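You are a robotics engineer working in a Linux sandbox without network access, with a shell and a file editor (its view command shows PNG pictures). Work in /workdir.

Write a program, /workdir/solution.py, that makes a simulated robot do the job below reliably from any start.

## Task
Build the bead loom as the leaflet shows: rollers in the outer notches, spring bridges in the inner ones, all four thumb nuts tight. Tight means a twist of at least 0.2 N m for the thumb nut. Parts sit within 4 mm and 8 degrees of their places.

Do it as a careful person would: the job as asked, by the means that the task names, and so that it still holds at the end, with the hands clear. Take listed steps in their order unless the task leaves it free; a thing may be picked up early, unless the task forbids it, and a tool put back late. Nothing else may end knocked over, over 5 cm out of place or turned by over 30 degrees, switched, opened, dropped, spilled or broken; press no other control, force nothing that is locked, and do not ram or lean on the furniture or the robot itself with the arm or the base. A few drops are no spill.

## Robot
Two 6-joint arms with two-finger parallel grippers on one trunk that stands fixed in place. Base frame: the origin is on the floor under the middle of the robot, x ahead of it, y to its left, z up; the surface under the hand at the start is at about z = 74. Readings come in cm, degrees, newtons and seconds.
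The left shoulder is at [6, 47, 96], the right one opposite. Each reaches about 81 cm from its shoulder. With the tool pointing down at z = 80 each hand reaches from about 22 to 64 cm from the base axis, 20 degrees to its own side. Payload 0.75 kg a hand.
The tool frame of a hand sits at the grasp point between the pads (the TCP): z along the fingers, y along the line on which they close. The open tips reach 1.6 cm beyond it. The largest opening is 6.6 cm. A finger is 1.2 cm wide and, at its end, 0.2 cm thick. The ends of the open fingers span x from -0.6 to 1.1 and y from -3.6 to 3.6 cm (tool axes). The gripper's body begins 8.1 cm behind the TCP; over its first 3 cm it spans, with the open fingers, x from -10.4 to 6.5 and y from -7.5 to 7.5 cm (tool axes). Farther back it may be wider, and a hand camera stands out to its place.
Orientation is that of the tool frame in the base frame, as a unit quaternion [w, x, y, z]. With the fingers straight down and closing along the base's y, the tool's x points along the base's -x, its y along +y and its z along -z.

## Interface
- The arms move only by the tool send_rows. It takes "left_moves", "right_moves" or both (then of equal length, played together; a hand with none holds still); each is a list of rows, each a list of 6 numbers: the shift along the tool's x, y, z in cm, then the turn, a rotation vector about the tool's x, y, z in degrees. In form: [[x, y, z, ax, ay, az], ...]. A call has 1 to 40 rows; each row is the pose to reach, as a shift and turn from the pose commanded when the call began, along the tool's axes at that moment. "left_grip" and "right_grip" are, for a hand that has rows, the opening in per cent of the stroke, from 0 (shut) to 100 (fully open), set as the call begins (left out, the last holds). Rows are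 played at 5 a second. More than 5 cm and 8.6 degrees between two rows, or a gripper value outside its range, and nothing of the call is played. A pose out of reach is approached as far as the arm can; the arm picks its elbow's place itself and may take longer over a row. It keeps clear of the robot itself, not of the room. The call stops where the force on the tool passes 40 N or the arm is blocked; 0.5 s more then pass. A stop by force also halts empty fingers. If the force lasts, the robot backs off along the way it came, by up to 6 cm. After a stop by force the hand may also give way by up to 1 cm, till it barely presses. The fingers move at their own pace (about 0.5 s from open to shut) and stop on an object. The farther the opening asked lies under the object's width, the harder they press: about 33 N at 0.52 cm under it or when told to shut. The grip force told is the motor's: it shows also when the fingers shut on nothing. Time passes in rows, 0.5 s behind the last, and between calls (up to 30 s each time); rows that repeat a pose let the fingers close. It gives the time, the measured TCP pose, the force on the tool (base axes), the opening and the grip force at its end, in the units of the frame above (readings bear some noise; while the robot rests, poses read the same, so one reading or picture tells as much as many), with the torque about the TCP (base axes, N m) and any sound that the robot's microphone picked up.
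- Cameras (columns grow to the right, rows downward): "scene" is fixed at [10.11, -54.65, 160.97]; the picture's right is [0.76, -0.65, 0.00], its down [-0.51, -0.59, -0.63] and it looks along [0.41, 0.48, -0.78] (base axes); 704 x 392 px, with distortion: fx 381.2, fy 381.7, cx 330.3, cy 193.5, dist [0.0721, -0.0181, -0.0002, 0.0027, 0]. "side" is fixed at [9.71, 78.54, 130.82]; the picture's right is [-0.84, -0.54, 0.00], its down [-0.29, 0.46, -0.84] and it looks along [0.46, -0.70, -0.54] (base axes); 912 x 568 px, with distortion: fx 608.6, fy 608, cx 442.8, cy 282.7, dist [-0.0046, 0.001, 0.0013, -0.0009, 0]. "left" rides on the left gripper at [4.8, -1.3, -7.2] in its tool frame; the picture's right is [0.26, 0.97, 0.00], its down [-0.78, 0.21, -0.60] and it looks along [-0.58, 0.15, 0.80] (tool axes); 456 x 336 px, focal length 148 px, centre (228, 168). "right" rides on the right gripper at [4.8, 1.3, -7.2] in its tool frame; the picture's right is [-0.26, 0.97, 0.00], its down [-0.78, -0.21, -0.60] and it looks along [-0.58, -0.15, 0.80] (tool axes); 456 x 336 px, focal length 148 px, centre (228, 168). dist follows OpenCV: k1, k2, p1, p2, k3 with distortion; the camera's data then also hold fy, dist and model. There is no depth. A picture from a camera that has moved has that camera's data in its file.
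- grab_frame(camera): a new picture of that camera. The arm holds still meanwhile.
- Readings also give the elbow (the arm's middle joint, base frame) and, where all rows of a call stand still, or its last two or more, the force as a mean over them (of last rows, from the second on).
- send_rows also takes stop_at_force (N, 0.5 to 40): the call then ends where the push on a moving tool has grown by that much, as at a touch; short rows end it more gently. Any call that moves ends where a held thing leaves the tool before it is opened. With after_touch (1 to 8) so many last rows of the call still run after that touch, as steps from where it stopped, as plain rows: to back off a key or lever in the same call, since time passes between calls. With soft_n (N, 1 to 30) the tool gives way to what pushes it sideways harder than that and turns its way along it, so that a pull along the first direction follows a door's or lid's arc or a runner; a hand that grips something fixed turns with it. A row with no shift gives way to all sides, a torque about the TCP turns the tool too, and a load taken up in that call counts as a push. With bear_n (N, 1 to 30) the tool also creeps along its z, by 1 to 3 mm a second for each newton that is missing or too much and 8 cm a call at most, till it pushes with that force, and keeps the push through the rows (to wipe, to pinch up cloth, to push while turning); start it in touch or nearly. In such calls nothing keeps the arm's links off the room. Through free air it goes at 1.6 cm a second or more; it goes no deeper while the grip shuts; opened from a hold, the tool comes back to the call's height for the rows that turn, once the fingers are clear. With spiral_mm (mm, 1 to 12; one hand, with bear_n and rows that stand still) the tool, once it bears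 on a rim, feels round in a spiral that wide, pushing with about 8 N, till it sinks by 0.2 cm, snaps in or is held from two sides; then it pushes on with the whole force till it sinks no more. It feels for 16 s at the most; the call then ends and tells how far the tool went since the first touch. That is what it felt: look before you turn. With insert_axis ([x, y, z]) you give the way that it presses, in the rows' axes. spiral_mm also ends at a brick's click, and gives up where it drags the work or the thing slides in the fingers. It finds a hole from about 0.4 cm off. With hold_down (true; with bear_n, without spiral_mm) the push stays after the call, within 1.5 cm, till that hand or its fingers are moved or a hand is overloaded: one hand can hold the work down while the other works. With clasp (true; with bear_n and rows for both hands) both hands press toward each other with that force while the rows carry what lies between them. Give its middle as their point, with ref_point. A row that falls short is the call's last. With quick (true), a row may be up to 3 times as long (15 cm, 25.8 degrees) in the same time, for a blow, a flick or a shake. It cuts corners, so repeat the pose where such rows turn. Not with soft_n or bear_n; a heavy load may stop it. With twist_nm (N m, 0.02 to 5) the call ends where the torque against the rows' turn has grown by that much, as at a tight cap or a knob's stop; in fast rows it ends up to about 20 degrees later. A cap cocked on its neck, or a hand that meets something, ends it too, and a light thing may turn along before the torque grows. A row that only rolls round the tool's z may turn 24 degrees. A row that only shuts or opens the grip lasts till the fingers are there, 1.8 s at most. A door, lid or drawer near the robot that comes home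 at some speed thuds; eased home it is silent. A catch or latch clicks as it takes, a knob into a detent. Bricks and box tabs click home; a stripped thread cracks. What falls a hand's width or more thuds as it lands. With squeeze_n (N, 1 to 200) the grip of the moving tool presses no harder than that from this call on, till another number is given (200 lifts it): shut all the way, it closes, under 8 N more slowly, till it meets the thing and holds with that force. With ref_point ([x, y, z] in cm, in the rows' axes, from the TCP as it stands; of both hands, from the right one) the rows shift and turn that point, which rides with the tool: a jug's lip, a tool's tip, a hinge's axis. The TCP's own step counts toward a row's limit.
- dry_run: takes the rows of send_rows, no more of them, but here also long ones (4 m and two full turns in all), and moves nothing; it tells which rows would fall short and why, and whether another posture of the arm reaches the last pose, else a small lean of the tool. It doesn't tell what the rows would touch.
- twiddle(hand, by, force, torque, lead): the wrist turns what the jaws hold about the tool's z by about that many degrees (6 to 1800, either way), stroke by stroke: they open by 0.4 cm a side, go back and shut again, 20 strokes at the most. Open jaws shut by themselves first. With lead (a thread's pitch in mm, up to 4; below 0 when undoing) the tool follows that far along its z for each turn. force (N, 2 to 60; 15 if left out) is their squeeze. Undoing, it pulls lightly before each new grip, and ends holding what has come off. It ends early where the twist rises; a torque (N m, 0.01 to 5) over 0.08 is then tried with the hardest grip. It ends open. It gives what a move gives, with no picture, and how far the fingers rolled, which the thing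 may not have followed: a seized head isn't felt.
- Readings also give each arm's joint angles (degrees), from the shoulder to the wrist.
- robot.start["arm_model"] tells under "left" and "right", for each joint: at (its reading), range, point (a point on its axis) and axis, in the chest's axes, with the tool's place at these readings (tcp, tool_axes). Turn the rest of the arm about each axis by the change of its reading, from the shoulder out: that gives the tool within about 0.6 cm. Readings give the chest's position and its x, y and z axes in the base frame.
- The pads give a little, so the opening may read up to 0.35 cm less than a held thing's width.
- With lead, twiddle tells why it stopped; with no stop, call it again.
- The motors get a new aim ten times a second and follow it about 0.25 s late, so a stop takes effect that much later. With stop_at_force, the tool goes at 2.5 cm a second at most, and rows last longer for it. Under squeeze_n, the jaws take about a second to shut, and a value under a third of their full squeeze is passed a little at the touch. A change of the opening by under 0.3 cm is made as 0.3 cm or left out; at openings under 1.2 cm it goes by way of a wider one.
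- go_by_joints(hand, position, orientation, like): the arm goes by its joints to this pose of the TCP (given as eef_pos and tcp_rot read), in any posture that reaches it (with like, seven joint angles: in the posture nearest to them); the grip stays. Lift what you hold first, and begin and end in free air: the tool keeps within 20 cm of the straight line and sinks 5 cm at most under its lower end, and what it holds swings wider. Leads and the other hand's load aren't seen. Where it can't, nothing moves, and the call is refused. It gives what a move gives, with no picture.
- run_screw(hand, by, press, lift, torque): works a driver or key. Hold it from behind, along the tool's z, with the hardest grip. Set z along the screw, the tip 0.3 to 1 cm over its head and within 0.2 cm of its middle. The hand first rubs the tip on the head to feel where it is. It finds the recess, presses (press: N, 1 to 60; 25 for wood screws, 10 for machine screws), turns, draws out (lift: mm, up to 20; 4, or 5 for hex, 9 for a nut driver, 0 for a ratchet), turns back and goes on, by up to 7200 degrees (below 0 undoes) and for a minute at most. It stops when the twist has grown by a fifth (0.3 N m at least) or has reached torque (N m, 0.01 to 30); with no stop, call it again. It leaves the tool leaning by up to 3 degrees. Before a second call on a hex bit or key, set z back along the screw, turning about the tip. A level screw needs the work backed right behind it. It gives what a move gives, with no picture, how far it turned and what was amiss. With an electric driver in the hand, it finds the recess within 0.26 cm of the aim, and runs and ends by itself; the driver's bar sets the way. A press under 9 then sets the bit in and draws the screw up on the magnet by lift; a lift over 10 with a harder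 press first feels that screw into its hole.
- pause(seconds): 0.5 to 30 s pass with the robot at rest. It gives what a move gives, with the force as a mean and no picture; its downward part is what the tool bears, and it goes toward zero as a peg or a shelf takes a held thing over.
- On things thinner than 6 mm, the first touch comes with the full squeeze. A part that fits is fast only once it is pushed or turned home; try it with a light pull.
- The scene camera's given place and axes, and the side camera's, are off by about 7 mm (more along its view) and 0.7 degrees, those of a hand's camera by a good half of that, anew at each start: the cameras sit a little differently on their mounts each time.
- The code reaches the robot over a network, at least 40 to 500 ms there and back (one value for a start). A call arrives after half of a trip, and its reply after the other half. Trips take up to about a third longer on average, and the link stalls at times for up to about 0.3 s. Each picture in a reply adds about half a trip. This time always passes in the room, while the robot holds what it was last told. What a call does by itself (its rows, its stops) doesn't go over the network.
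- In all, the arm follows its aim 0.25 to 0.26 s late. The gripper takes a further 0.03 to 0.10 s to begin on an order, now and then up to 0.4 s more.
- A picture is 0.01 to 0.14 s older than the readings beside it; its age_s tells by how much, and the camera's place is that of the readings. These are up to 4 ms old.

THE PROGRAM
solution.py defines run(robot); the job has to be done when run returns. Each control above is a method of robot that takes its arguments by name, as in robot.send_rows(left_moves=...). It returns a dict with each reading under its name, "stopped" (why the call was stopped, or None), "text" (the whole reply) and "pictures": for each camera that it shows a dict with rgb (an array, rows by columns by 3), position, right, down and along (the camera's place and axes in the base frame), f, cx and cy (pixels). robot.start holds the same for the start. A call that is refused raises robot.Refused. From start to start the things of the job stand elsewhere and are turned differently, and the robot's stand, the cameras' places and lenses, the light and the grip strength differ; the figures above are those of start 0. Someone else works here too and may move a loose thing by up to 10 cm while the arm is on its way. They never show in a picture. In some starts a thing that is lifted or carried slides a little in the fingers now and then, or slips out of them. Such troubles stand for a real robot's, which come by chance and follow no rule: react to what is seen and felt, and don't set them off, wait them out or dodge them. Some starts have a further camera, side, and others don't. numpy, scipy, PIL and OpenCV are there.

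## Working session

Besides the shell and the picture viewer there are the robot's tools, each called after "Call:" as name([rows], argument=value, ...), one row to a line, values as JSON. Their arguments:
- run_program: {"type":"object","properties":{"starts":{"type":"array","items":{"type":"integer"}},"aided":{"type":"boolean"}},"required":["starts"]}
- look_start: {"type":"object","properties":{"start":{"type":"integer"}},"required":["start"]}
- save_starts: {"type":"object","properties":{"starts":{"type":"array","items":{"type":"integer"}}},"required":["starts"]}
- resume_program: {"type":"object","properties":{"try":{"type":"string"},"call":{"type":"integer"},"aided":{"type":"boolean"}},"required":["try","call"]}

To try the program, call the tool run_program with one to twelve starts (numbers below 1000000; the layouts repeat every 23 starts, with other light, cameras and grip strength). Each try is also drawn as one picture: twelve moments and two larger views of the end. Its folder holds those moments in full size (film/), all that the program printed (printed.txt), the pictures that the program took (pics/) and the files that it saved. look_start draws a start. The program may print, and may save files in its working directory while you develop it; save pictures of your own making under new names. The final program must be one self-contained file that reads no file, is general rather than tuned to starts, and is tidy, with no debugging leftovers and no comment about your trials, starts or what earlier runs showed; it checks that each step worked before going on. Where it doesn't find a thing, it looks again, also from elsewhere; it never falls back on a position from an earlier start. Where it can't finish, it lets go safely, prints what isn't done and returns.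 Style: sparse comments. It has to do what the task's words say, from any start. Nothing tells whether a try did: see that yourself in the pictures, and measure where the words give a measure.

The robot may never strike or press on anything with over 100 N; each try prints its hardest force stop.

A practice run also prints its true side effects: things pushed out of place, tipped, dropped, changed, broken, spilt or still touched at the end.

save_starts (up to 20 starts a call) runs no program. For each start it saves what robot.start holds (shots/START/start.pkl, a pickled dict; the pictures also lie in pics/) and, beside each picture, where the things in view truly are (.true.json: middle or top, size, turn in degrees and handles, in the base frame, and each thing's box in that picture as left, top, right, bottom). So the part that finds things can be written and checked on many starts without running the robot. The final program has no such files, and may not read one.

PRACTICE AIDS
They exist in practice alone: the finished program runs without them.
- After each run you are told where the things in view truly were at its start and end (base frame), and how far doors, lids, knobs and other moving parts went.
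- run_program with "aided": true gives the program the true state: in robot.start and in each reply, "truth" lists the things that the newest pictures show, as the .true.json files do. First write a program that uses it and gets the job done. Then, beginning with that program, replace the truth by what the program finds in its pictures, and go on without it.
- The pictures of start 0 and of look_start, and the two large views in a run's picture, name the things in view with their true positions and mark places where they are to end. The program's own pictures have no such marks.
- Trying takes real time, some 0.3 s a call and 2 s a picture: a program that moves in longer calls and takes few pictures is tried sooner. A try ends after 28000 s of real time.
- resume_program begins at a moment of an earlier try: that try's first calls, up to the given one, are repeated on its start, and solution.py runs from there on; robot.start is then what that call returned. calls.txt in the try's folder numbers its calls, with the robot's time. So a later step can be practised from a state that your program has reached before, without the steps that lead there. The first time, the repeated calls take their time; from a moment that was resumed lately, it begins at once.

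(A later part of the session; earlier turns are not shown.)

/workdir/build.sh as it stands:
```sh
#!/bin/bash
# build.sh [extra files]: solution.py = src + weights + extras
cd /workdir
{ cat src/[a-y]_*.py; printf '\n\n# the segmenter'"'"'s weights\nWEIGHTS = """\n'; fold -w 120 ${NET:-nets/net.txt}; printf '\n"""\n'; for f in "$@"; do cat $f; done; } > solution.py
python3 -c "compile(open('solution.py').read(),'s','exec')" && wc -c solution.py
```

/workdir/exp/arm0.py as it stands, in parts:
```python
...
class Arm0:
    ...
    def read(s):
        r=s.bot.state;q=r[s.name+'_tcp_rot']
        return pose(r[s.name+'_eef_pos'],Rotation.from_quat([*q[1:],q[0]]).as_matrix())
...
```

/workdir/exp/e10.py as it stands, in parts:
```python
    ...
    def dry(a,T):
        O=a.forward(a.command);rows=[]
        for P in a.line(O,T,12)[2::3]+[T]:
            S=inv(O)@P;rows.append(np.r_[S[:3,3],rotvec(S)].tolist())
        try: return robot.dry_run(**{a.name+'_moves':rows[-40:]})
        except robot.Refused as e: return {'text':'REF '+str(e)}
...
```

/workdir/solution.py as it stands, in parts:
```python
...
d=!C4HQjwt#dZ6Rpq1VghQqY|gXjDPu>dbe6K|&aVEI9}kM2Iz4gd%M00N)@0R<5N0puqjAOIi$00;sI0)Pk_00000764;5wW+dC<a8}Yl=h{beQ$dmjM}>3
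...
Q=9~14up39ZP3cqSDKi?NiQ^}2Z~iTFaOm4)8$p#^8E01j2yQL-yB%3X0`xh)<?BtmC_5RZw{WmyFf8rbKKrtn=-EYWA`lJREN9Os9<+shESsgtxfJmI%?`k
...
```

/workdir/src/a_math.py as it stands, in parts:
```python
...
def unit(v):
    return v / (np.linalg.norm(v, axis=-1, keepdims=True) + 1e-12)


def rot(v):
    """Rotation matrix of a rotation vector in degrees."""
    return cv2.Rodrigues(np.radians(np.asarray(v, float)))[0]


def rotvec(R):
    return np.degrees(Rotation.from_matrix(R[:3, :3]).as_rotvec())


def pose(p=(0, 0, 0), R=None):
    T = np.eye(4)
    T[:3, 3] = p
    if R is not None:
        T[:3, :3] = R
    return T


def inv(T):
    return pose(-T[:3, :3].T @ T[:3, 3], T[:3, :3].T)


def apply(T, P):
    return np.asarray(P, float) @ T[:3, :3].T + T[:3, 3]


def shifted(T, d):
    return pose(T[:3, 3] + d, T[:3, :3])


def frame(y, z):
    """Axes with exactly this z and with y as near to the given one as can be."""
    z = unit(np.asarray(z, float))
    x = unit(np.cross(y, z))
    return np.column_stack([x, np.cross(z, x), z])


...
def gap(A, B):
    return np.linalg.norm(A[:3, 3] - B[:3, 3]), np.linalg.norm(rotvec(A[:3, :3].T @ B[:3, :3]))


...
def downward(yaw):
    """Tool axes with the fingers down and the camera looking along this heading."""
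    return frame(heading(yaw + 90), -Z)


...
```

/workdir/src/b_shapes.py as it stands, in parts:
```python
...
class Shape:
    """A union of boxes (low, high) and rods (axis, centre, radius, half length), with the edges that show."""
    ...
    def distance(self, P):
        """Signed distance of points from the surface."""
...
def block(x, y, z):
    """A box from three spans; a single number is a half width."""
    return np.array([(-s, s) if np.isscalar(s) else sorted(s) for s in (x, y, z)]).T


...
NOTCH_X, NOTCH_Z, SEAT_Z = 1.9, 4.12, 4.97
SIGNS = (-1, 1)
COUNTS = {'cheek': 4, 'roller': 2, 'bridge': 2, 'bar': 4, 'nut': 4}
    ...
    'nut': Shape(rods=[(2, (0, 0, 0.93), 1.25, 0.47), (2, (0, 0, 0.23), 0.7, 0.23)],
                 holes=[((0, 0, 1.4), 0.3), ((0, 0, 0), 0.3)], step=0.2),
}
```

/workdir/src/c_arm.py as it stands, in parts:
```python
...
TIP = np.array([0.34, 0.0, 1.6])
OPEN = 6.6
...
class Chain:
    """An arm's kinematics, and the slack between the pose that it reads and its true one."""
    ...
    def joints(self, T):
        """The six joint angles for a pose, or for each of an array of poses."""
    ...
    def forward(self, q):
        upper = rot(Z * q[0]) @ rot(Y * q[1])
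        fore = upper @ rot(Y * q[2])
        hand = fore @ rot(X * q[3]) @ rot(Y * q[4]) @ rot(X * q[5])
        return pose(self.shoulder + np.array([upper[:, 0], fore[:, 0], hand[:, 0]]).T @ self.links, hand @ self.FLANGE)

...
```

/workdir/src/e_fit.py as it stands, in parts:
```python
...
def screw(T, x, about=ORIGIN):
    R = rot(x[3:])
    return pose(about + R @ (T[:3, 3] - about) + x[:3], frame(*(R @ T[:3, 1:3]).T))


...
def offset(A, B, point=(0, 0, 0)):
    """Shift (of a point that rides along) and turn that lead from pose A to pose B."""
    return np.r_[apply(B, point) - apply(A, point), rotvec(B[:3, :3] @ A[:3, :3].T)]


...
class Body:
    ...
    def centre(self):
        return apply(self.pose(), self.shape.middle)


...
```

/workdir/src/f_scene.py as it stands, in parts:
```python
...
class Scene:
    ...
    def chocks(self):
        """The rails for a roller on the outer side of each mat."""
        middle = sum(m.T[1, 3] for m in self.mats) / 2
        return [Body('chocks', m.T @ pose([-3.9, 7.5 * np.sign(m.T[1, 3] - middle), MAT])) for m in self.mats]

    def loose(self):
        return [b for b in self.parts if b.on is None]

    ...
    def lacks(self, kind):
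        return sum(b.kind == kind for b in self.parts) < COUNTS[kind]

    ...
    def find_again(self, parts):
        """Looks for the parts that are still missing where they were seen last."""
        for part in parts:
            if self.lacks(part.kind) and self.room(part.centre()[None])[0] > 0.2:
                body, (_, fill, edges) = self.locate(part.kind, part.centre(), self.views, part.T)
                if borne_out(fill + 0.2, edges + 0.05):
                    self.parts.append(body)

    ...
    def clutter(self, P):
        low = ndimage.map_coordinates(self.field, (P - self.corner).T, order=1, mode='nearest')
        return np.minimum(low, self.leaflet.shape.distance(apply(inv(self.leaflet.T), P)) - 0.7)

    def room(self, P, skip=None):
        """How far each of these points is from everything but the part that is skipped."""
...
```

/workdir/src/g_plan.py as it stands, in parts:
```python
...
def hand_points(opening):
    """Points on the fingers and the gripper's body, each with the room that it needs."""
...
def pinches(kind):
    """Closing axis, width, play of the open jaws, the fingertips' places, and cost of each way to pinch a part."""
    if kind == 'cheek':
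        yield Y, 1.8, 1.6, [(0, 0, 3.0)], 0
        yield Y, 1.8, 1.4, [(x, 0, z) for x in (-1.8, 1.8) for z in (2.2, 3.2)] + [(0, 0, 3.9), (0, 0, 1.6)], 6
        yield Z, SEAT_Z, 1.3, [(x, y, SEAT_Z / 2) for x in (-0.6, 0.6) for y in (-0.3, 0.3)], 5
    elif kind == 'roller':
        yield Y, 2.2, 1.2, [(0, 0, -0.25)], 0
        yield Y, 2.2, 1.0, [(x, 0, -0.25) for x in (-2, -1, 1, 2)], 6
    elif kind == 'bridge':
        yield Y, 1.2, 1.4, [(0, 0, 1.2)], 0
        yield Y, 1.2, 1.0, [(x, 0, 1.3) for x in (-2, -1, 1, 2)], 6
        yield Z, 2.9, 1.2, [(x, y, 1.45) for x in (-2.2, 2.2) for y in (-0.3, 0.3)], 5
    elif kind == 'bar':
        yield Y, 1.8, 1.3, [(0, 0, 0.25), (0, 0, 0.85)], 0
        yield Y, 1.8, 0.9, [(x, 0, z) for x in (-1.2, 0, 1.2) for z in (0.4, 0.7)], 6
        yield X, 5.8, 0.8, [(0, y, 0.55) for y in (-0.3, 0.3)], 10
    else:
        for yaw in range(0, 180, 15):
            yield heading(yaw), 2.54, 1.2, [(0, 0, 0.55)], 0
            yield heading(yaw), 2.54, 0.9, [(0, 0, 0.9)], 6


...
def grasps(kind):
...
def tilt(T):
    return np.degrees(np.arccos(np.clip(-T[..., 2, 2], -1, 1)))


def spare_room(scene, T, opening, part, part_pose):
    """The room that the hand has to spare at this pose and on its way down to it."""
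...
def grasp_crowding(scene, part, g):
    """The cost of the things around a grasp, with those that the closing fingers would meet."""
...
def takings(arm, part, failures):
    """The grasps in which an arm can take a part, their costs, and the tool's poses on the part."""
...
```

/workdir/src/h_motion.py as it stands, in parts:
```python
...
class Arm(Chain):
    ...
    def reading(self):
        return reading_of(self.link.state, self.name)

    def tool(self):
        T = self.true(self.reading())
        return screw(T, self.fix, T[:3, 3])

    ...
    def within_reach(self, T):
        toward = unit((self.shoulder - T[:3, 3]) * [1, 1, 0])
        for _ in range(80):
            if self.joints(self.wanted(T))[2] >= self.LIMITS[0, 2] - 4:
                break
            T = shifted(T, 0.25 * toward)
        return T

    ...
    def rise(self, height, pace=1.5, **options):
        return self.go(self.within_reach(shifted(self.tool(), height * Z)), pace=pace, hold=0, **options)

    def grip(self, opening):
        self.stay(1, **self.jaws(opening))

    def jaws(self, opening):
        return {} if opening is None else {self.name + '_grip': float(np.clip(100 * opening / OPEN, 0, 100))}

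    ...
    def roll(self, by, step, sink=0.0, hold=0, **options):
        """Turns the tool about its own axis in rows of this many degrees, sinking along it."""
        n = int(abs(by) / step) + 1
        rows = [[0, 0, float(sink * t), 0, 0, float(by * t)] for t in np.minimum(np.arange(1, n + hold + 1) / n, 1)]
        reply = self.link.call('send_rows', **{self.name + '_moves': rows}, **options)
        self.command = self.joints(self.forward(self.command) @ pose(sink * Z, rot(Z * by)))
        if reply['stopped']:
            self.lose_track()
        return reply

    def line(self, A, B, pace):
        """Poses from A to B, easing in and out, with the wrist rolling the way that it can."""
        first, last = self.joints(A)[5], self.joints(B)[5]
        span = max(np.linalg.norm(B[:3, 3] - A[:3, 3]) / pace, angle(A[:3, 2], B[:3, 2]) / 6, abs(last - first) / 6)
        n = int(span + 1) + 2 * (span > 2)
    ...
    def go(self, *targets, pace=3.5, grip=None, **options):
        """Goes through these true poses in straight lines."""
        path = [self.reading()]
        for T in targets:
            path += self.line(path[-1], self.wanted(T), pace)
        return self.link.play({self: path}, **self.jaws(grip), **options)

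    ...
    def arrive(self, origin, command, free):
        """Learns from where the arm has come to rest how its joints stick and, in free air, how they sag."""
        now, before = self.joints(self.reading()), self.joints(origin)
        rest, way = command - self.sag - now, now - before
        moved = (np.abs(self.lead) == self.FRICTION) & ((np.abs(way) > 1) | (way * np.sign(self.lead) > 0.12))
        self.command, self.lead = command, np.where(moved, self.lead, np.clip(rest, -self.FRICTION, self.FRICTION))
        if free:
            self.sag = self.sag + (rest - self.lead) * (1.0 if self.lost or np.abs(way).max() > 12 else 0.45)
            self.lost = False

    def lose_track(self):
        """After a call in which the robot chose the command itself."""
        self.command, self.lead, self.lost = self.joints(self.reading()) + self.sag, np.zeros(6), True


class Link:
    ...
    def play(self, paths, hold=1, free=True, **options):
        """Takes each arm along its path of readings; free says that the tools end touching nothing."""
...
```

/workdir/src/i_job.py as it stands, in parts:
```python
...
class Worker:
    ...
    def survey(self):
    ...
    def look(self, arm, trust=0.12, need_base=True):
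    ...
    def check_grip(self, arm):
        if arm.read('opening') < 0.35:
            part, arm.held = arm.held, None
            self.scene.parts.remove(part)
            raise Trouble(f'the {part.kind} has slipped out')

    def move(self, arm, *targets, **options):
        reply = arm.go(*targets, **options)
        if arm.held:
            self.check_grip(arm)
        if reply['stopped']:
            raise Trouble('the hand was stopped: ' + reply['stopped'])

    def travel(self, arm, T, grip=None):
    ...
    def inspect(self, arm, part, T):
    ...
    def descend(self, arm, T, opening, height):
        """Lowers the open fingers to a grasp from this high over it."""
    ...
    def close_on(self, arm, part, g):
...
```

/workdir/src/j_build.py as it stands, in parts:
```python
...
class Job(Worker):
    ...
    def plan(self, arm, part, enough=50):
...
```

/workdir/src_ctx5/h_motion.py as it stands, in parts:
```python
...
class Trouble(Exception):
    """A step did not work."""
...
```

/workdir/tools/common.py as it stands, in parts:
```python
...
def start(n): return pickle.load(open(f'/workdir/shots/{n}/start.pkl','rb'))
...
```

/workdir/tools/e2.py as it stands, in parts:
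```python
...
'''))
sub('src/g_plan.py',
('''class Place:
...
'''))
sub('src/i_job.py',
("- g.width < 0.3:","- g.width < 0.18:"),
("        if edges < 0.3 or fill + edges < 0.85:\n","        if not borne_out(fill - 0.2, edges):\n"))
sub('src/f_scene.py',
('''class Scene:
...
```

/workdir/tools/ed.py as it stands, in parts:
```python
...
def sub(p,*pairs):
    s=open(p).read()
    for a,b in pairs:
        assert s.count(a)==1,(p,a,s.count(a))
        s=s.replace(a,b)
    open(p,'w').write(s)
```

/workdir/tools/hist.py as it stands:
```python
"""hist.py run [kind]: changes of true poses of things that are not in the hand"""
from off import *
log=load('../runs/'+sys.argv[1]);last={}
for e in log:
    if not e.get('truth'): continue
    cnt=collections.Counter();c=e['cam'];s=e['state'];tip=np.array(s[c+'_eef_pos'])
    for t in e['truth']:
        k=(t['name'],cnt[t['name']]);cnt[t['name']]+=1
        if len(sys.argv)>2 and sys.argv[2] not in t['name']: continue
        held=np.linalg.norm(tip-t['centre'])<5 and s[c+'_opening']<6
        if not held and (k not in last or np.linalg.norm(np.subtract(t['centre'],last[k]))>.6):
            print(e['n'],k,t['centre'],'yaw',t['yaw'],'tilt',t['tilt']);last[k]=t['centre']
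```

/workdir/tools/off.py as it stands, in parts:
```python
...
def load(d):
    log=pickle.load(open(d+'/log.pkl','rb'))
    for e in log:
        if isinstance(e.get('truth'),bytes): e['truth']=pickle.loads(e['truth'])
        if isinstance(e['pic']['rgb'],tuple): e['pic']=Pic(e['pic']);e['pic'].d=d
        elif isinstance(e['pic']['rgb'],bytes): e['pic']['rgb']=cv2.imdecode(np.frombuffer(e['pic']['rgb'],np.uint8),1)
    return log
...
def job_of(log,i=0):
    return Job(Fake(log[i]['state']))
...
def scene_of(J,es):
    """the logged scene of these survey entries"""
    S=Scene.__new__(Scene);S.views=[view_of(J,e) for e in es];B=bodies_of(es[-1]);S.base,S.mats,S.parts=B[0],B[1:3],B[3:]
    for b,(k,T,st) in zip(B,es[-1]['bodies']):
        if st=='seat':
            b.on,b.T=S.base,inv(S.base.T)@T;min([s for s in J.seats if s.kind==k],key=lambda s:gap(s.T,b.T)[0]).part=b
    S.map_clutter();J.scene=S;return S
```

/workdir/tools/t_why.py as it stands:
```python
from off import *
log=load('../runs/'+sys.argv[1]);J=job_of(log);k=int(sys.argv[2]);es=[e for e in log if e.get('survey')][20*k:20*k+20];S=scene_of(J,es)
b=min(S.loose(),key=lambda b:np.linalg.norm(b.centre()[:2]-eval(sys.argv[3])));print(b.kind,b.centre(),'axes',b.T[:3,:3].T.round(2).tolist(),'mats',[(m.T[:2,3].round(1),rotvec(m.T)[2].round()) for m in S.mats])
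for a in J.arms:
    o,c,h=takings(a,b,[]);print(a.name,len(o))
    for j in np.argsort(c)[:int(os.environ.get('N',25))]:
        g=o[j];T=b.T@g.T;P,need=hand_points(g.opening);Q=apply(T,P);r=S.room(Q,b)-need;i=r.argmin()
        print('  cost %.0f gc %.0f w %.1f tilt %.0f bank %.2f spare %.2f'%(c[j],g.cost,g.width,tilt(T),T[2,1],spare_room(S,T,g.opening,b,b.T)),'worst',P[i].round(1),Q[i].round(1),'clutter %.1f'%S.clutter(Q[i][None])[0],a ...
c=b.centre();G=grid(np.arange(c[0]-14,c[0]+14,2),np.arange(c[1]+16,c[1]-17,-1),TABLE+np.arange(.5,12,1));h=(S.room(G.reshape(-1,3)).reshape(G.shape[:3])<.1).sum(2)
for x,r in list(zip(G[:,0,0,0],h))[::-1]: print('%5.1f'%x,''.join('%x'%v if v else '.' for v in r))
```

```bash
cd /workdir/tools && cat > t_deck.py <<'E'
from off import *
import re
D=pickle.load(open('../runs/024_start136/dry.pkl','rb'));P,need=hand_points(OPEN)
D=[t for t in D if 'joint' not in t[3]];bad=np.array(["robot's body" in t[3] for t in D]);Q=np.array([apply(t[1],P) for t in D]);print(len(D),bad.sum())
res=[]
for x0 in np.arange(12,26,.5):
  for z0 in np.arange(72,88,.5):
    q=np.stack([Q[...,0]-x0,Q[...,2]-z0],-1);d=(np.linalg.norm(np.maximum(q,0),axis=-1)+np.minimum(q.max(-1),0)).min(1)
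    for m in (0,1,2,3): res.append((((d<m)!=bad).sum(),((d>=m)&bad).sum(),x0,z0,m))
res.sort();print(res[:8]);_,_,x0,z0,m=res[0]
q=np.stack([Q[...,0]-x0,Q[...,2]-z0],-1);dd=(np.linalg.norm(np.maximum(q,0),axis=-1)+np.minimum(q.max(-1),0));d=dd.min(1)
for i in np.flatnonzero((d<m)!=bad): print(bad[i],'%.1f'%d[i],P[dd[i].argmin()].round(1),Q[i][dd[i].argmin()].round(1),D[i][2].round(),re.findall(r'short by [^;)]*',D[i][3])[:1])
a=Chain(load('../runs/022_start136')[0]['state'],'left');Q=apply(a.forward(np.array([-69,-60,113,59,37,54.])),P);q=np.stack([Q[...,0]-x0,Q[...,2]-z0],-1);dd=(np.linalg.norm(np.maximum(q,0),axis=-1)+np.minimum(q.max(-1),0));print(dd.min(),P[dd.argmin()],Q[dd.argmin()])
E
python3 t_deck.py
```

```text
632 39
[(np.int64(15), np.int64(8), np.float64(15.0), np.float64(80.0), 3), (np.int64(15), np.int64(8), np.float64(16.0), np.float64(80.5), 2), (np.int64(15), np.int64(8), np.float64(18.0), np.float64(81.5), 0), (np.int64(15), np.int64(9), np.float64(17.5), np.float64(82.5), 0), (np.int64(15), np.int64(10), np.float64(17.0), np.float64(80.5), 1), (np.int64(15), np.int64(10), np.float64(17.5), np.float64(82.0), 0), (np.int64(15), np.int64(11), np.float64(18.0), np.float64(81.0), 0), (np.int64(16), np.int64(8), np.float64(15.5), np.float64(81.5), 2)]
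True 5.4 [ 1.5 -4.8 -1.7] [ 19.1 -48.3  83.4] [ -8. -97. 150.  10.  26.  54.] ['short by 1.0 cm and 5.0 degrees']
False 2.5 [ 6.5 -3.  -7. ] [ 16.8 -18.4  81.8] [ 65. -60. 121. -59.  15. 130.] []
False 1.3 [ 6.5  3.  -7. ] [15.3  5.7 81.3] [-71. -46.  94. -11.  13. -46.] []
False 2.9 [ 6.5  3.  -7. ] [ 16.3 -18.9  82.6] [ 70. -56. 111. -35.  56.  82.] []
True 3.5 [ 1.5 -4.8 -1.7] [ 18.2 -42.1  81.2] [  8. -80. 145.  18.  28.  61.] ['short by 0.9 cm and 5.0 degrees']
False 2.3 [-10.4  -3.   -8.1] [10.2 -6.1 82.3] [-84. -25.  46.  37.  87.  59.] []
True 3.9 [-1.1  4.6 -1. ] [18.9 29.8 80.5] [-36. -73. 135.  -9.  40. 162.] ['short by 2.0 cm and 297.0 degrees']
True 5.1 [-0.8 -4.3 -0.3] [ 19.7 -44.1  82.1] [ -3. -90. 146.  -0.  37. 159.] ['short by 0.9 cm and 7.0 degrees']
True 4.5 [-10.4   1.5  -8.1] [ 16.2 -45.7  84.3] [   4.  -75.  144.  -28.   16. -133.] ['short by 1.1 cm and 13.0 degrees']
False 2.2 [ 6.5  1.5 -7. ] [ 17.2 -47.8  80. ] [ -33.  -41.  134.   56.   61. -107.] []
True 5.6 [-10.4   3.   -8.1] [12.4 48.8 85.6] [  11.  -83.  150.   -6.   16. -154.] ['short by 2.0 cm and 17.0 degrees']
True 5.1 [-2.5 -5.7 -4.5] [19.9 51.  81.3] [   7.  -71.  141.  -23.   34. -159.] ['short by 1.2 cm and 10.0 degrees']
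False 0.8 [-10.4  -3.   -8.1] [ 14.5 -13.1  80.8] [-78. -22.  46.  39.  47.  57.] []
True 3.8 [-0.3  3.6  1.2] [18.1 41.2 82.2] [-47. -82. 138.  26.  62. 154.] ['short by 0.6 cm and 114.0 degrees']
False 2.4 [  4.   4. -15.] [17.4 -3.6 80.3] [ -77.  -14.   46.   48.   90. -146.] []
2.773868566347812 [-10.4  -3.   -8.1] [15.85 16.82 82.64]
```

```bash
cd /workdir/tools && N=8 python3 t_why.py 022_start123 1 71,-32 2>&1 | cut -c1-170; python3 hist.py ../runs/022_start123 cheek | tail -8
```

```text
cheek [ 71.52 -31.67  74.85] axes [[0.24, 0.97, 0.0], [0.0, -0.0, 1.0], [0.97, -0.24, -0.0]] mats [(array([49.1, 35. ]), np.float64(9.0)), (array([ 55.9, -24.2]), np.floa
left 0
right 34
  cost 34 gc 17 w 5.0 tilt 32 bank 0.18 spare -5.21 worst [-10.4  -3.   -8.1] [ 63.  -44.3  77.5] clutter -4.5 [  5. -12.  30.  29.  53.  99.]
  cost 34 gc 17 w 5.0 tilt 32 bank 0.18 spare -5.56 worst [-10.4  -1.5  -8.1] [ 64.4 -44.8  77.1] clutter -4.9 [  5. -11.  30.  30.  53.  98.]
  cost 34 gc 17 w 5.0 tilt 32 bank -0.18 spare -3.20 worst [ 6.5  0.  -7. ] [ 67.1 -41.   79.4] clutter -2.5 [  6. -12.  28.  29.  54. -80.]
  cost 34 gc 17 w 5.0 tilt 32 bank -0.18 spare -3.45 worst [ 6.5 -1.5 -7. ] [ 68.5 -41.5  79. ] clutter -2.8 [  6. -11.  28.  29.  54. -80.]
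  cost 35 gc 17 w 5.0 tilt 23 bank 0.19 spare -3.47 worst [-10.4  -3.   -8.1] [ 63.2 -43.7  79.2] clutter -2.8 [  8.  -8.  20.  16.  60. 109.]
  cost 35 gc 17 w 5.0 tilt 32 bank 0.18 spare -5.20 worst [-10.4  -3.   -8.1] [ 63.3 -43.2  77.5] clutter -4.5 [  6. -11.  27.  28.  54. 101.]
  cost 35 gc 17 w 5.0 tilt 32 bank 0.18 spare -5.44 worst [-10.4  -1.5  -8.1] [ 64.7 -43.7  77.1] clutter -4.7 [  6. -10.  26.  29.  54. 101.]
  cost 35 gc 18 w 5.0 tilt 23 bank 0.19 spare -2.93 worst [-10.4  -3.   -8.1] [ 63.2 -43.7  79.8] clutter -2.2 [  8.  -9.  20.  15.  61. 109.]
 83.5 .................................
 81.5 .............................1221
 79.5 .........................22223333
 77.5 .......................1344444455
 75.5 .......................4566666666
 73.5 .............22222.....6777777777
 71.5 .............2222222...7888888888
 69.5 .............2222222...8888888888
 67.5 1111111111111111.......8888888888
 65.5 16566666111111111111...8888888888
 63.5 11111111111111111111...8888888888
 61.5 11111111111111111111...8888888888
 59.5 12222221111111111111...8888888888
 57.5 11111111111211112111....888888...
4 ('loom cheek', 2) [63.7, -20.6, 77.5] yaw -94.0 tilt 0
4 ('loom cheek', 3) [70.4, -33.1, 74.9] yaw -105.0 tilt 90
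131 ('loom cheek', 2) [30.9, -8.6, 78.2] yaw 86.0 tilt 0
162 ('loom cheek', 1) [32.4, 11.4, 78.2] yaw 86.0 tilt 0
194 ('loom cheek', 0) [42.0, 10.7, 78.2] yaw 86.0 tilt 0
214 ('loom cheek', 3) [73.3, -37.2, 74.9] yaw 176.0 tilt 90
224 ('loom cheek', 3) [75.8, -37.4, 74.9] yaw 175.0 tilt 90
238 ('loom cheek', 3) [78.7, -38.0, 74.9] yaw 158.0 tilt 90
```

Call:
look_start(start=123)

```text
clock: 0.0
left_eef_pos: [31.04, 16.94, 104.6]
left_tcp_rot: [-0.004, 0.001, 1.0, 0.005]
left_wrist_force: [-0.8, -0.3, 0.2]
left_wrist_torque: [0.03, -0.02, -0.01]
left_opening: 6.59
left_gripper_force: 0.1
left_joint angles: [50.2, 6.7, 0.0, 84.3, 0.0, 89.9, 50.0]
left_elbow: [11.99, 39.79, 125.11]
right_eef_pos: [27.96, -6.98, 104.5]
right_tcp_rot: [-0.004, -0.002, 1.0, -0.009]
right_wrist_force: [-0.1, -0.1, 0.0]
right_wrist_torque: [0.01, -0.02, 0.03]
right_opening: 6.59
right_gripper_force: 0.0
right_joint angles: [61.2, 20.7, 0.0, 64.6, 0.0, 95.9, 60.9]
right_elbow: [13.81, -32.81, 121.98]
chest position: [-0.01, 0.02, 95.99]
chest axes: [[1.0, 0.0, 0.0], [0.0, 1.0, 0.0], [0.0, 0.0, 1.0]]
pictures: runs/025_start123/pics/000_scene.png, runs/025_start123/pics/000_right.png, runs/025_start123/pics/000_left.png, runs/025_start123/pics/000_side.png
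```

View /workdir/runs/025_start123/pics/000_side.png

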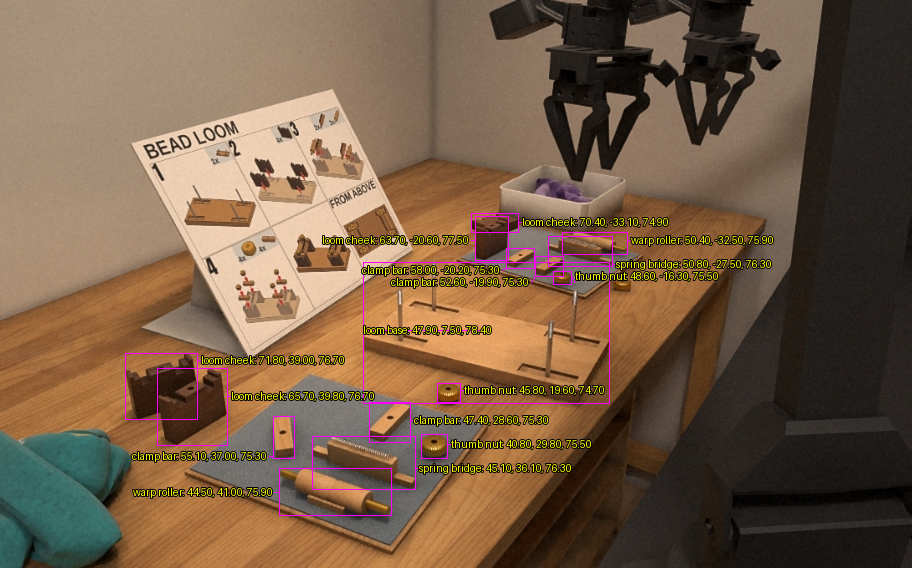

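```bash
cd /workdir/tools && cat > ed11a.py <<'E'
from ed import *
sub('src/g_plan.py',("""for x in (-0.6, 0.6) for y in (-0.3, 0.3)], 5
""","""for x in (-0.6, 0.6) for y in (-0.3, 0.3)], 5
        yield X, 2 * (NOTCH_X - 0.48), 0.6, [(0, y, z) for y in (-0.1, 0.1) for z in (4.8, 5.0, 5.2)], 20
"""))
sub('src/h_motion.py',
("""        return self.link.play({self: path}, **self.jaws(grip), **options)""","""        self.link.play({self: path}, **self.jaws(grip), **options)"""),
("""        return self.go(self.within_reach(shifted(self.tool(), height * Z))""","""        self.go(self.within_reach(shifted(self.tool(), height * Z))"""),
("""            self.sag = self.sag + (rest - self.lead) * (1.0 if self.lost or np.abs(way).max() > 12 else 0.45)
            self.lost = False
""","""            gain = 1.0 if self.lost or np.abs(way).max() > 12 else 0.45
            self.sag, self.lost = np.clip(self.sag + gain * (rest - self.lead), -3, 3), False

    def lags(self, command, slack):
        shift, turn = gap(self.forward(command - self.sag), self.reading())
        return max(shift, turn / 2.5) > slack
"""),
("""            if reply['stopped']:
                for arm in paths:
                    arm.lose_track()
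                return reply
        for arm, path in paths.items():
            arm.arrive(path[0], courses[arm][-1], free)
        return reply
""","""            slack = 1.3 if 'out of reach' in reply['text'] else 3.0 if free else np.inf
            if reply['stopped'] or any(arm.lags(course[:i + 41][-1], slack) for arm, course in courses.items()):
                for arm in paths:
                    arm.lose_track()
                if 'stop_at_force' in options:
                    return
                raise Trouble('the hand did not get there: ' + (reply['stopped'] or 'it fell short'))
        for arm, path in paths.items():
            arm.arrive(path[0], courses[arm][-1], free)
"""))
sub('src/i_job.py',("""        reply = arm.go(*targets, **options)
        if arm.held:
            self.check_grip(arm)
        if reply['stopped']:
            raise Trouble('the hand was stopped: ' + reply['stopped'])
""","""        try:
            arm.go(*targets, **options)
        finally:
            if arm.held:
                self.check_grip(arm)
"""))
sub('src/f_scene.py',
("""            if self.lacks(part.kind) and self.room(part.centre()[None])[0] > 0.2:""",
"""            if self.lacks(part.kind) and all(np.linalg.norm(part.centre() - b.centre()) > 1.5 for b in self.parts):"""),
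("""        return np.minimum(low, self.leaflet.shape.distance(apply(inv(self.leaflet.T), P)) - 0.7)""",
"""        leaflet = self.leaflet.shape.distance(apply(inv(self.leaflet.T), P)) - 0.7
        return np.minimum(np.minimum(low, leaflet), DECK.distance(P))"""),
)
sub('src/b_shapes.py',("""                 holes=[((0, 0, 1.4), 0.3), ((0, 0, 0), 0.3)], step=0.2),
}
""","""                 holes=[((0, 0, 1.4), 0.3), ((0, 0, 0), 0.3)], step=0.2),
}
# the robot's own deck and the feet of its arms, with the room that it keeps around them
DECK = Shape([block((0, 18.5), 70, (60, 83.5))] + [block((0, 20), (s * 38, s * 58), (60, 86.5)) for s in SIGNS], step=9)
"""))
E
python3 ed11a.py && cat >> t_deck.py <<'E'
d=np.array([(DECK.distance(q)-need).min() for q in np.array([apply(t[1],P) for t in D])])
print('bad',np.sort(d[bad]).round(1));print('ok but forbidden',(d[~bad]<0).sum())
E
python3 t_deck.py | tail -4;  N=4 python3 t_why.py 022_start123 1 71,-32 2>&1 | cut -c1-170 | head -8; cat > t_pl.py <<'E'
from off import *
log=load('../runs/'+sys.argv[1]);J=job_of(log);k=int(sys.argv[2]);es=[e for e in log if e.get('survey')][20*k:20*k+20];S=scene_of(J,es)
b=min(S.loose(),key=lambda b:np.linalg.norm(b.centre()[:2]-eval(sys.argv[3])));print(b.kind,b.centre(),rotvec(b.T),{k:len(grasps(k)) for k in COUNTS})
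S.parts=[p for p in S.parts if p is b or p.kind!=b.kind or p.on]
for a in J.arms:
    t=time.process_time();c,g,p=J.plan(a,b);print(a.name,c,'cpu',time.process_time()-t)
    if g:
        T=b.T@g.T;print(' w',g.width,'gc',g.cost,'tilt',tilt(T),'bank',T[2,1],'tip',apply(g.T,TIP),'spare',spare_room(S,T,g.opening,b,b.T),grasp_crowding(S,b,g),a.joints(T).round());print(' place',p.T[:3,3],p.T[2,:3],p.seat,p.grasp,p.cost)
E
python3 t_pl.py 022_start123 1 71,-32
```

```text
False 2.4 [  4.   4. -15.] [17.4 -3.6 80.3] [ -77.  -14.   46.   48.   90. -146.] []
2.773868566347812 [-10.4  -3.   -8.1] [15.85 16.82 82.64]
bad [-8.  -6.8 -6.5 -5.8 -5.4 -4.7 -4.4 -4.2 -3.8 -3.8 -3.6 -3.5 -3.3 -3.3 -3.2 -3.  -3.  -2.9 -2.8 -2.6 -2.6 -2.5 -2.5 -2.5 -2.4 -2.4 -2.3 -2.  -1.9 -1.8 -1.8 -1.7 -1.6 -1.5 -1.5 -1.4 -1.3 -1.2 -0.8]
ok but forbidden 65
cheek [ 71.52 -31.67  74.85] axes [[0.24, 0.97, 0.0], [0.0, -0.0, 1.0], [0.97, -0.24, -0.0]] mats [(array([49.1, 35. ]), np.float64(9.0)), (array([ 55.9, -24.2]), np.floa
left 0
right 134
  cost 34 gc 17 w 5.0 tilt 32 bank 0.18 spare -5.21 worst [-10.4  -3.   -8.1] [ 63.  -44.3  77.5] clutter -4.5 [  5. -12.  30.  29.  53.  99.]
  cost 34 gc 17 w 5.0 tilt 32 bank 0.18 spare -5.56 worst [-10.4  -1.5  -8.1] [ 64.4 -44.8  77.1] clutter -4.9 [  5. -11.  30.  30.  53.  98.]
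  cost 34 gc 17 w 5.0 tilt 32 bank -0.18 spare -3.20 worst [ 6.5  0.  -7. ] [ 67.1 -41.   79.4] clutter -2.5 [  6. -12.  28.  29.  54. -80.]
  cost 34 gc 17 w 5.0 tilt 32 bank -0.18 spare -3.45 worst [ 6.5 -1.5 -7. ] [ 68.5 -41.5  79. ] clutter -2.8 [  6. -11.  28.  29.  54. -80.]
 83.5 .................................
cheek [ 71.52 -31.67  74.85] [75.55 59.03 58.77] {'cheek': 4044, 'roller': 1350, 'bridge': 2496, 'bar': 3132, 'nut': 4104}
left inf cpu 0.0073441399999998325
right 173.75065676079942 cpu 0.9413679290000001
 w 2.84 gc 20 tilt 29.739545064207718 bank -1.9536865715095653e-05 tip [0.  0.1 5. ] spare -0.19145392027477717 33.89411554912638 [  17.   -7.   20.  -19.   53. -141.]
 place [42. -6. 91.] [-0.    0.87  0.5 ] None <lib.Grasp object at 0x7f167d58f700> 0
```

```bash
cd /workdir && cat > exp/e11.py <<'E'

def _run(robot):
    J=Job(robot);J.survey();S=J.scene;arm=J.arms[0];c=[c for c in S.chocks() if c.T[1,3]>0][0]
    nut=min((b for b in S.loose() if b.kind=='nut'),key=lambda b:np.linalg.norm(b.centre()-c.centre()))
    J.inspect(arm,nut,pose(nut.centre()+Z,downward(0)));c=[c for c in S.chocks() if c.T[1,3]>0][0]
    inward=-c.T[:3,1]*np.sign(c.T[1,1]);print('nut in chocks',apply(inv(c.T),nut.centre()))
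    o,cost,h=takings(arm,nut,[]);variant=int(robot.start['left_eef_pos'][0]*100)%2
    want=inward if variant else c.T[:3,0]
    k=min(range(len(o)),key=lambda i:cost[i]+100*(1-abs((nut.T@o[i].T)[:3,1]@want))+(abs(apply(o[i].T,TIP)[2]-.7)*100 if variant else 0))
    g=o[k];T=nut.T@g.T;print('variant',variant,'tip',apply(inv(c.T),apply(T,TIP)),'crowd',grasp_crowding(S,nut,g))
    J.descend(arm,T,g.opening,1.7);J.close_on(arm,nut,g);print('open',arm.read('opening'));J.look(arm,0,False)
    A=arm.tool();pivot=nut.centre()+1.25*inward;tr=lambda:min((t for t in DEV['truth'] if 'nut' in t['name']),key=lambda t:np.linalg.norm(t['centre']-pivot))
    for t in (0,8,16,24):
        arm.go(screw(A,np.r_[-0.3*Z,t*np.cross(Z,inward)],pivot),pace=.4,free=False);J.look(arm,0,False)
        print(t,'F',arm.read('wrist_force'),'Tq',arm.read('wrist_torque'),'open',arm.read('opening'),tr()['centre'],tr()['tilt'],'err',offset(A,arm.tool()))
    arm.rise(3);J.look(arm,0,False);print('open',arm.read('opening'),tr()['centre'],tr()['tilt'],DEV['n'])
E
./build.sh exp/dev.py exp/e11.py
```

```text
305861 solution.py
```

Call:
run_program(starts=[126,11,34,57], aided=true)

```text
start 126: the program ran to its end; ended at 101 s after 58 calls; force stops 0; side effects: none; picture: runs/026_start126/film.png
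truly, at the start (base frame, cm): loom base middle [53.2, 10.1, 78.4], turned 85.0 degrees; warp roller middle [29.0, 50.8, 75.1], turned -15.0 degrees; spring bridge middle [44.5, 40.0, 76.3], turned -90.0 degrees; loom cheek middle [57.0, 32.3, 77.5], turned -90.0 degrees; clamp bar middle [55.1, 40.9, 75.3], turned -60.0 degrees; loom cheek middle [74.2, 44.1, 76.7], turned -137.0 degrees; clamp bar middle [45.8, 32.3, 75.3], turned -90.0 degrees; warp roller middle [43.5, -27.5, 75.9], turned -87.0 degrees; spring bridge middle [43.3, -22.5, 76.3], turned -87.0 degrees; loom cheek middle [57.2, -16.4, 77.5], turned -173.0 degrees; clamp bar middle [53.3, -23.2, 75.3], turned -85.0 degrees; loom cheek middle [69.5, -27.6, 76.7], turned -105.0 degrees; clamp bar middle [54.2, -10.7, 75.3], turned 117.0 degrees; thumb nut middle [28.8, 22.3, 74.7], turned 161.0 degrees; thumb nut middle [42.8, 45.0, 75.6], turned -45.0 degrees; thumb nut middle [36.0, -32.0, 74.8], turned -147.0 degrees
truly, at the end (base frame, cm): loom base middle [53.2, 10.1, 78.4], turned 85.0 degrees; warp roller middle [29.0, 50.8, 75.1], turned -15.0 degrees; spring bridge middle [45.2, 40.5, 76.3], turned -91.0 degrees; loom cheek middle [57.6, 32.7, 77.5], turned -91.0 degrees; clamp bar middle [55.8, 41.3, 75.3], turned -60.0 degrees; loom cheek middle [74.2, 44.1, 76.7], turned -137.0 degrees; clamp bar middle [46.4, 32.8, 75.3], turned -90.0 degrees; warp roller middle [43.5, -27.5, 75.9], turned -87.0 degrees; spring bridge middle [43.3, -22.5, 76.3], turned -87.0 degrees; loom cheek middle [57.2, -16.4, 77.5], turned -173.0 degrees; clamp bar middle [53.3, -23.2, 75.3], turned -85.0 degrees; loom cheek middle [69.5, -27.6, 76.7], turned -105.0 degrees; clamp bar middle [54.2, -10.7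, 75.3], turned 117.0 degrees; thumb nut middle [28.8, 22.3, 74.7], turned 161.0 degrees; thumb nut middle [43.5, 45.4, 75.6], turned -46.0 degrees; thumb nut middle [36.0, -32.0, 74.8], turned -147.0 degrees
nut in chocks [-1.49  0.05  0.73]
variant 1 tip [-1.73  0.05  0.73] crowd 11.148087834614222
open 2.43
0 F [-3.4, -0.2, 12.8] Tq [-0.07, 0.15, 0.02] open 2.43 [42.9, 44.8, 75.6] 0 err [ 0.02 -0.03 -0.01  0.02 -0.13 -0.01]
8 F [-8.2, 2.2, 10.4] Tq [-0.56, -0.01, -0.09] open 2.43 [42.9, 44.8, 75.6] 0 err [ 0.05 -0.27  0.06  7.36 -0.43  0.09]
^^^^^^^^^^^^^^^^^
  File "solution.py", line 1392, in play
    raise Trouble('the hand did not get there: ' + (reply['stopped'] or 'it fell short'))
<run_path>.Trouble: the hand did not get there: stopped in row 6 (left hand): the held thing left the tool; the commanded pose is now the measured one

seated ---------------- cpu 15 ['219208']

start 11: the program ran to its end; ended at 100 s after 58 calls; force stops 0; side effects: none; picture: runs/026_start11/film.png
truly, at the start (base frame, cm): loom base middle [53.2, 10.1, 78.4], turned 85.0 degrees; warp roller middle [29.0, 50.8, 75.1], turned -15.0 degrees; spring bridge middle [44.5, 40.0, 76.3], turned -90.0 degrees; loom cheek middle [57.0, 32.3, 77.5], turned -90.0 degrees; clamp bar middle [55.1, 40.9, 75.3], turned -60.0 degrees; loom cheek middle [74.2, 44.1, 76.7], turned -137.0 degrees; clamp bar middle [45.8, 32.3, 75.3], turned -90.0 degrees; warp roller middle [43.5, -27.5, 75.9], turned -87.0 degrees; spring bridge middle [43.3, -22.5, 76.3], turned -87.0 degrees; loom cheek middle [57.2, -16.4, 77.5], turned -173.0 degrees; clamp bar middle [53.3, -23.2, 75.3], turned -85.0 degrees; loom cheek middle [69.5, -27.6, 76.7], turned -105.0 degrees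; clamp bar middle [54.2, -10.7, 75.3], turned 117.0 degrees; thumb nut middle [28.8, 22.3, 74.7], turned 161.0 degrees; thumb nut middle [42.8, 45.0, 75.6], turned -45.0 degrees; thumb nut middle [36.0, -32.0, 74.8], turned -147.0 degrees
truly, at the end (base frame, cm): loom base middle [53.2, 10.1, 78.4], turned 85.0 degrees; warp roller middle [29.0, 50.8, 75.1], turned -15.0 degrees; spring bridge middle [45.1, 40.5, 76.3], turned -90.0 degrees; loom cheek middle [57.5, 32.6, 77.5], turned -91.0 degrees; clamp bar middle [55.7, 41.3, 75.3], turned -60.0 degrees; loom cheek middle [74.2, 44.1, 76.7], turned -137.0 degrees; clamp bar middle [46.4, 32.7, 75.3], turned -90.0 degrees; warp roller middle [43.5, -27.5, 75.9], turned -87.0 degrees; spring bridge middle [43.3, -22.5, 76.3], turned -87.0 degrees; loom cheek middle [57.2, -16.4, 77.5], turned -173.0 degrees; clamp bar middle [53.3, -23.2, 75.3], turned -85.0 degrees; loom cheek middle [69.5, -27.6, 76.7], turned -105.0 degrees; clamp bar middle [54.2, -10.7, 75.3], turned 117.0 degrees; thumb nut middle [28.8, 22.3, 74.7], turned 161.0 degrees; thumb nut middle [43.4, 45.4, 75.6], turned -46.0 degrees; thumb nut middle [36.0, -32.0, 74.8], turned -147.0 degrees
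nut in chocks [-1.49  0.04  0.73]
variant 1 tip [-1.74  0.03  0.73] crowd 9.36975136483503
open 2.41
0 F [-2.2, -0.8, 11.3] Tq [-0.08, 0.17, 0.03] open 2.41 [42.9, 44.9, 75.6] 0 err [ 0.03  0.02 -0.   -0.38 -0.05  0.04]
8 F [-6.1, 1.4, 11.9] Tq [-0.41, 0.2, -0.06] open 2.46 [42.9, 44.9, 75.6] 1 err [ 0.07 -0.21  0.08  7.46 -0.14 -0.2 ]
^^^^^^^^^^^^^^^^^
  File "solution.py", line 1392, in play
    raise Trouble('the hand did not get there: ' + (reply['stopped'] or 'it fell short'))
<run_path>.Trouble: the hand did not get there: stopped in row 6 (left hand): the held thing left the tool; the commanded pose is now the measured one

seated ---------------- cpu 15 ['218840']

start 34: the program ran to its end; ended at 106 s after 63 calls; force stops 0; side effects: loom nut1 is still touched; picture: runs/026_start34/film.png
truly, at the start (base frame, cm): loom base middle [53.2, 10.1, 78.4], turned 85.0 degrees; warp roller middle [28.9, 50.8, 75.1], turned -15.0 degrees; spring bridge middle [44.5, 40.0, 76.3], turned -90.0 degrees; loom cheek middle [57.0, 32.3, 77.5], turned -90.0 degrees; clamp bar middle [55.1, 40.9, 75.3], turned -60.0 degrees; loom cheek middle [74.2, 44.1, 76.7], turned -137.0 degrees; clamp bar middle [45.8, 32.3, 75.3], turned -90.0 degrees; warp roller middle [43.5, -27.5, 75.9], turned -87.0 degrees; spring bridge middle [43.3, -22.5, 76.3], turned -87.0 degrees; loom cheek middle [57.2, -16.4, 77.5], turned -173.0 degrees; clamp bar middle [53.3, -23.2, 75.3], turned -85.0 degrees; loom cheek middle [69.5, -27.6, 76.7], turned -105.0 degrees; clamp bar middle [54.2, -10.7, 75.3], turned 117.0 degrees; thumb nut middle [28.8, 22.3, 74.7], turned 161.0 degrees; thumb nut middle [42.8, 45.0, 75.6], turned -45.0 degrees; thumb nut middle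 [36.0, -31.9, 74.8], turned -147.0 degrees
truly, at the end (base frame, cm): loom base middle [53.2, 10.1, 78.4], turned 85.0 degrees; warp roller middle [28.9, 50.8, 75.1], turned -15.0 degrees; spring bridge middle [44.9, 39.0, 78.5], turned -90.0 degrees; loom cheek middle [57.4, 31.3, 78.3], turned -90.0 degrees; clamp bar middle [55.5, 40.0, 77.4], turned -60.0 degrees; loom cheek middle [74.2, 44.1, 76.7], turned -137.0 degrees; clamp bar middle [46.1, 31.5, 76.5], turned -90.0 degrees; warp roller middle [43.5, -27.5, 75.9], turned -87.0 degrees; spring bridge middle [43.3, -22.5, 76.3], turned -87.0 degrees; loom cheek middle [57.2, -16.4, 77.5], turned -173.0 degrees; clamp bar middle [53.3, -23.2, 75.3], turned -85.0 degrees; loom cheek middle [69.5, -27.6, 76.7], turned -105.0 degrees; clamp bar middle [54.2, -10.7, 75.3], turned 117.0 degrees; thumb nut middle [28.8, 22.3, 74.7], turned 161.0 degrees; thumb nut middle [43.1, 44.1, 78.6], turned -45.0 degrees; thumb nut middle [36.0, -31.9, 74.8], turned -147.0 degrees
nut in chocks [-1.52  0.03  0.72]
variant 0 tip [-1.53  0.27  0.57] crowd 2.1181788063385087
open 2.42
0 F [-3.8, 0.6, 10.3] Tq [0.0, 0.09, 0.04] open 2.42 [42.7, 45.0, 75.6] 0 err [-0.02  0.04 -0.01 -0.22 -0.03  0.24]
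8 F [-2.2, 1.7, 5.0] Tq [-0.07, 0.0, 0.02] open 2.42 [42.8, 44.9, 75.6] 1 err [-0.01 -0.04 -0.07  7.64 -0.27 -0.24]
16 F [-2.8, 0.0, -0.8] Tq [-0.14, -0.04, -0.01] open 2.42 [42.8, 44.5, 75.6] 1 err [ 0.   -0.16 -0.11 15.56 -0.19 -0.16]
24 F [-3.1, 1.1, -0.6] Tq [-0.07, -0.01, 0.05] open 2.42 [42.9, 44.1, 75.7] 1 err [ 0.09 -0.41  0.12 24.35 -0.9   0.18]
open 2.42 [43.1, 44.1, 78.6] 8 63
seated ---------------- cpu 16 ['218988']

start 57: the program ran to its end; ended at 105 s after 61 calls; force stops 0; side effects: none; picture: runs/026_start57/film.png
truly, at the start (base frame, cm): loom base middle [53.2, 10.1, 78.4], turned 85.0 degrees; warp roller middle [29.0, 50.8, 75.1], turned -15.0 degrees; spring bridge middle [44.5, 40.0, 76.3], turned -90.0 degrees; loom cheek middle [57.0, 32.3, 77.5], turned -90.0 degrees; clamp bar middle [55.1, 40.9, 75.3], turned -60.0 degrees; loom cheek middle [74.2, 44.1, 76.7], turned -137.0 degrees; clamp bar middle [45.8, 32.3, 75.3], turned -90.0 degrees; warp roller middle [43.5, -27.5, 75.9], turned -87.0 degrees; spring bridge middle [43.3, -22.5, 76.3], turned -87.0 degrees; loom cheek middle [57.2, -16.4, 77.5], turned -173.0 degrees; clamp bar middle [53.3, -23.2, 75.3], turned -85.0 degrees; loom cheek middle [69.5, -27.6, 76.7], turned -105.0 degrees; clamp bar middle [54.2, -10.7, 75.3], turned 117.0 degrees; thumb nut middle [28.8, 22.3, 74.7], turned 161.0 degrees; thumb nut middle [42.8, 45.0, 75.6], turned -45.0 degrees; thumb nut middle [36.0, -32.0, 74.8], turned -147.0 degrees
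truly, at the end (base frame, cm): loom base middle [53.2, 10.1, 78.4], turned 85.0 degrees; warp roller middle [29.0, 50.8, 75.1], turned -15.0 degrees; spring bridge middle [45.0, 40.6, 76.3], turned -91.0 degrees; loom cheek middle [57.4, 32.7, 77.5], turned -91.0 degrees; clamp bar middle [55.7, 41.4, 75.3], turned -60.0 degrees; loom cheek middle [74.2, 44.1, 76.7], turned -137.0 degrees; clamp bar middle [46.2, 32.8, 75.3], turned -91.0 degrees; warp roller middle [43.5, -27.5, 75.9], turned -87.0 degrees; spring bridge middle [43.3, -22.5, 76.3], turned -87.0 degrees; loom cheek middle [57.2, -16.4, 77.5], turned -173.0 degrees; clamp bar middle [53.3, -23.2, 75.3], turned -85.0 degrees; loom cheek middle [69.5, -27.6, 76.7], turned -105.0 degrees; clamp bar middle [54.2, -10.7, 75.3], turned 117.0 degrees; thumb nut middle [28.8, 22.3, 74.7], turned 161.0 degrees; thumb nut middle [43.4, 45.5, 75.6], turned -46.0 degrees; thumb nut middle [36.0, -32.0, 74.8], turned -147.0 degrees
nut in chocks [-1.54  0.07  0.74]
variant 1 tip [-1.78  0.06  0.74] crowd 6.0571822536813995
open 2.42
0 F [-2.3, -0.5, 9.1] Tq [-0.06, 0.14, -0.09] open 2.42 [42.9, 44.7, 75.6] 1 err [ 0.01  0.03  0.07 -0.14 -0.06 -0.23]
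8 F [-4.7, 2.3, 8.1] Tq [-0.16, -0.08, -0.09] open 2.48 [42.9, 44.5, 75.6] 0 err [ 0.04 -0.34  0.03  8.01 -0.47 -0.11]
^^^^^^^^^^^^^^^^^
  File "solution.py", line 1392, in play
    raise Trouble('the hand did not get there: ' + (reply['stopped'] or 'it fell short'))
<run_path>.Trouble: the hand did not get there: stopped in row 3 (left hand): the held thing left the tool; the commanded pose is now the measured one

seated ---------------- cpu 15 ['218968']
```

```bash
cd /workdir && cat > exp/e11.py <<'E'

def _run(robot):
    J=Job(robot);J.survey();S=J.scene;arm=J.arms[0];c=[c for c in S.chocks() if c.T[1,3]>0][0]
    nut=min((b for b in S.loose() if b.kind=='nut'),key=lambda b:np.linalg.norm(b.centre()-c.centre()))
    J.inspect(arm,nut,pose(nut.centre()+Z,downward(90)));c=[c for c in S.chocks() if c.T[1,3]>0][0]
    p=nut.centre();tr=lambda:min((t for t in DEV['truth'] if 'nut' in t['name']),key=lambda t:np.linalg.norm(t['centre']-p))
    def show(w): J.look(arm,0,False);print(w,'F',arm.read('wrist_force'),'Tq',arm.read('wrist_torque'),'open',arm.read('opening'),arm.read('gripper_force'),tr()['centre'],tr()['tilt'],DEV['n'])
    end=apply(c.T,[2,1.3,0]);way=unit((end-p)*[1,1,0]);span=(end-p)@way+1.25
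    def at(bank,opening,down,back=0.0):
        R=rot(bank*np.cross(Z,way))@frame(-way,-Z)
        return pose(end+back*way-down*Z-R@(TIP-opening/2*Y),R)
    J.descend(arm,at(7,span+1.2,-0.1,.6),span+1.2,2.5);show('down')
    arm.grip(span-0.7);show('shut')
    w=arm.read('opening')+.1
    for bank in (9,13,17,21):
        arm.go(at(bank,w,0.4),pace=.4,free=False);show(bank)
    arm.grip(w+1);arm.rise(4);show('up');J.inspect(arm,nut,pose(nut.centre()+Z,downward(90)));print(apply(inv(c.T),nut.centre()),nut.T[2,:3])
E
./build.sh exp/dev.py exp/e11.py
```

```text
305644 solution.py
```

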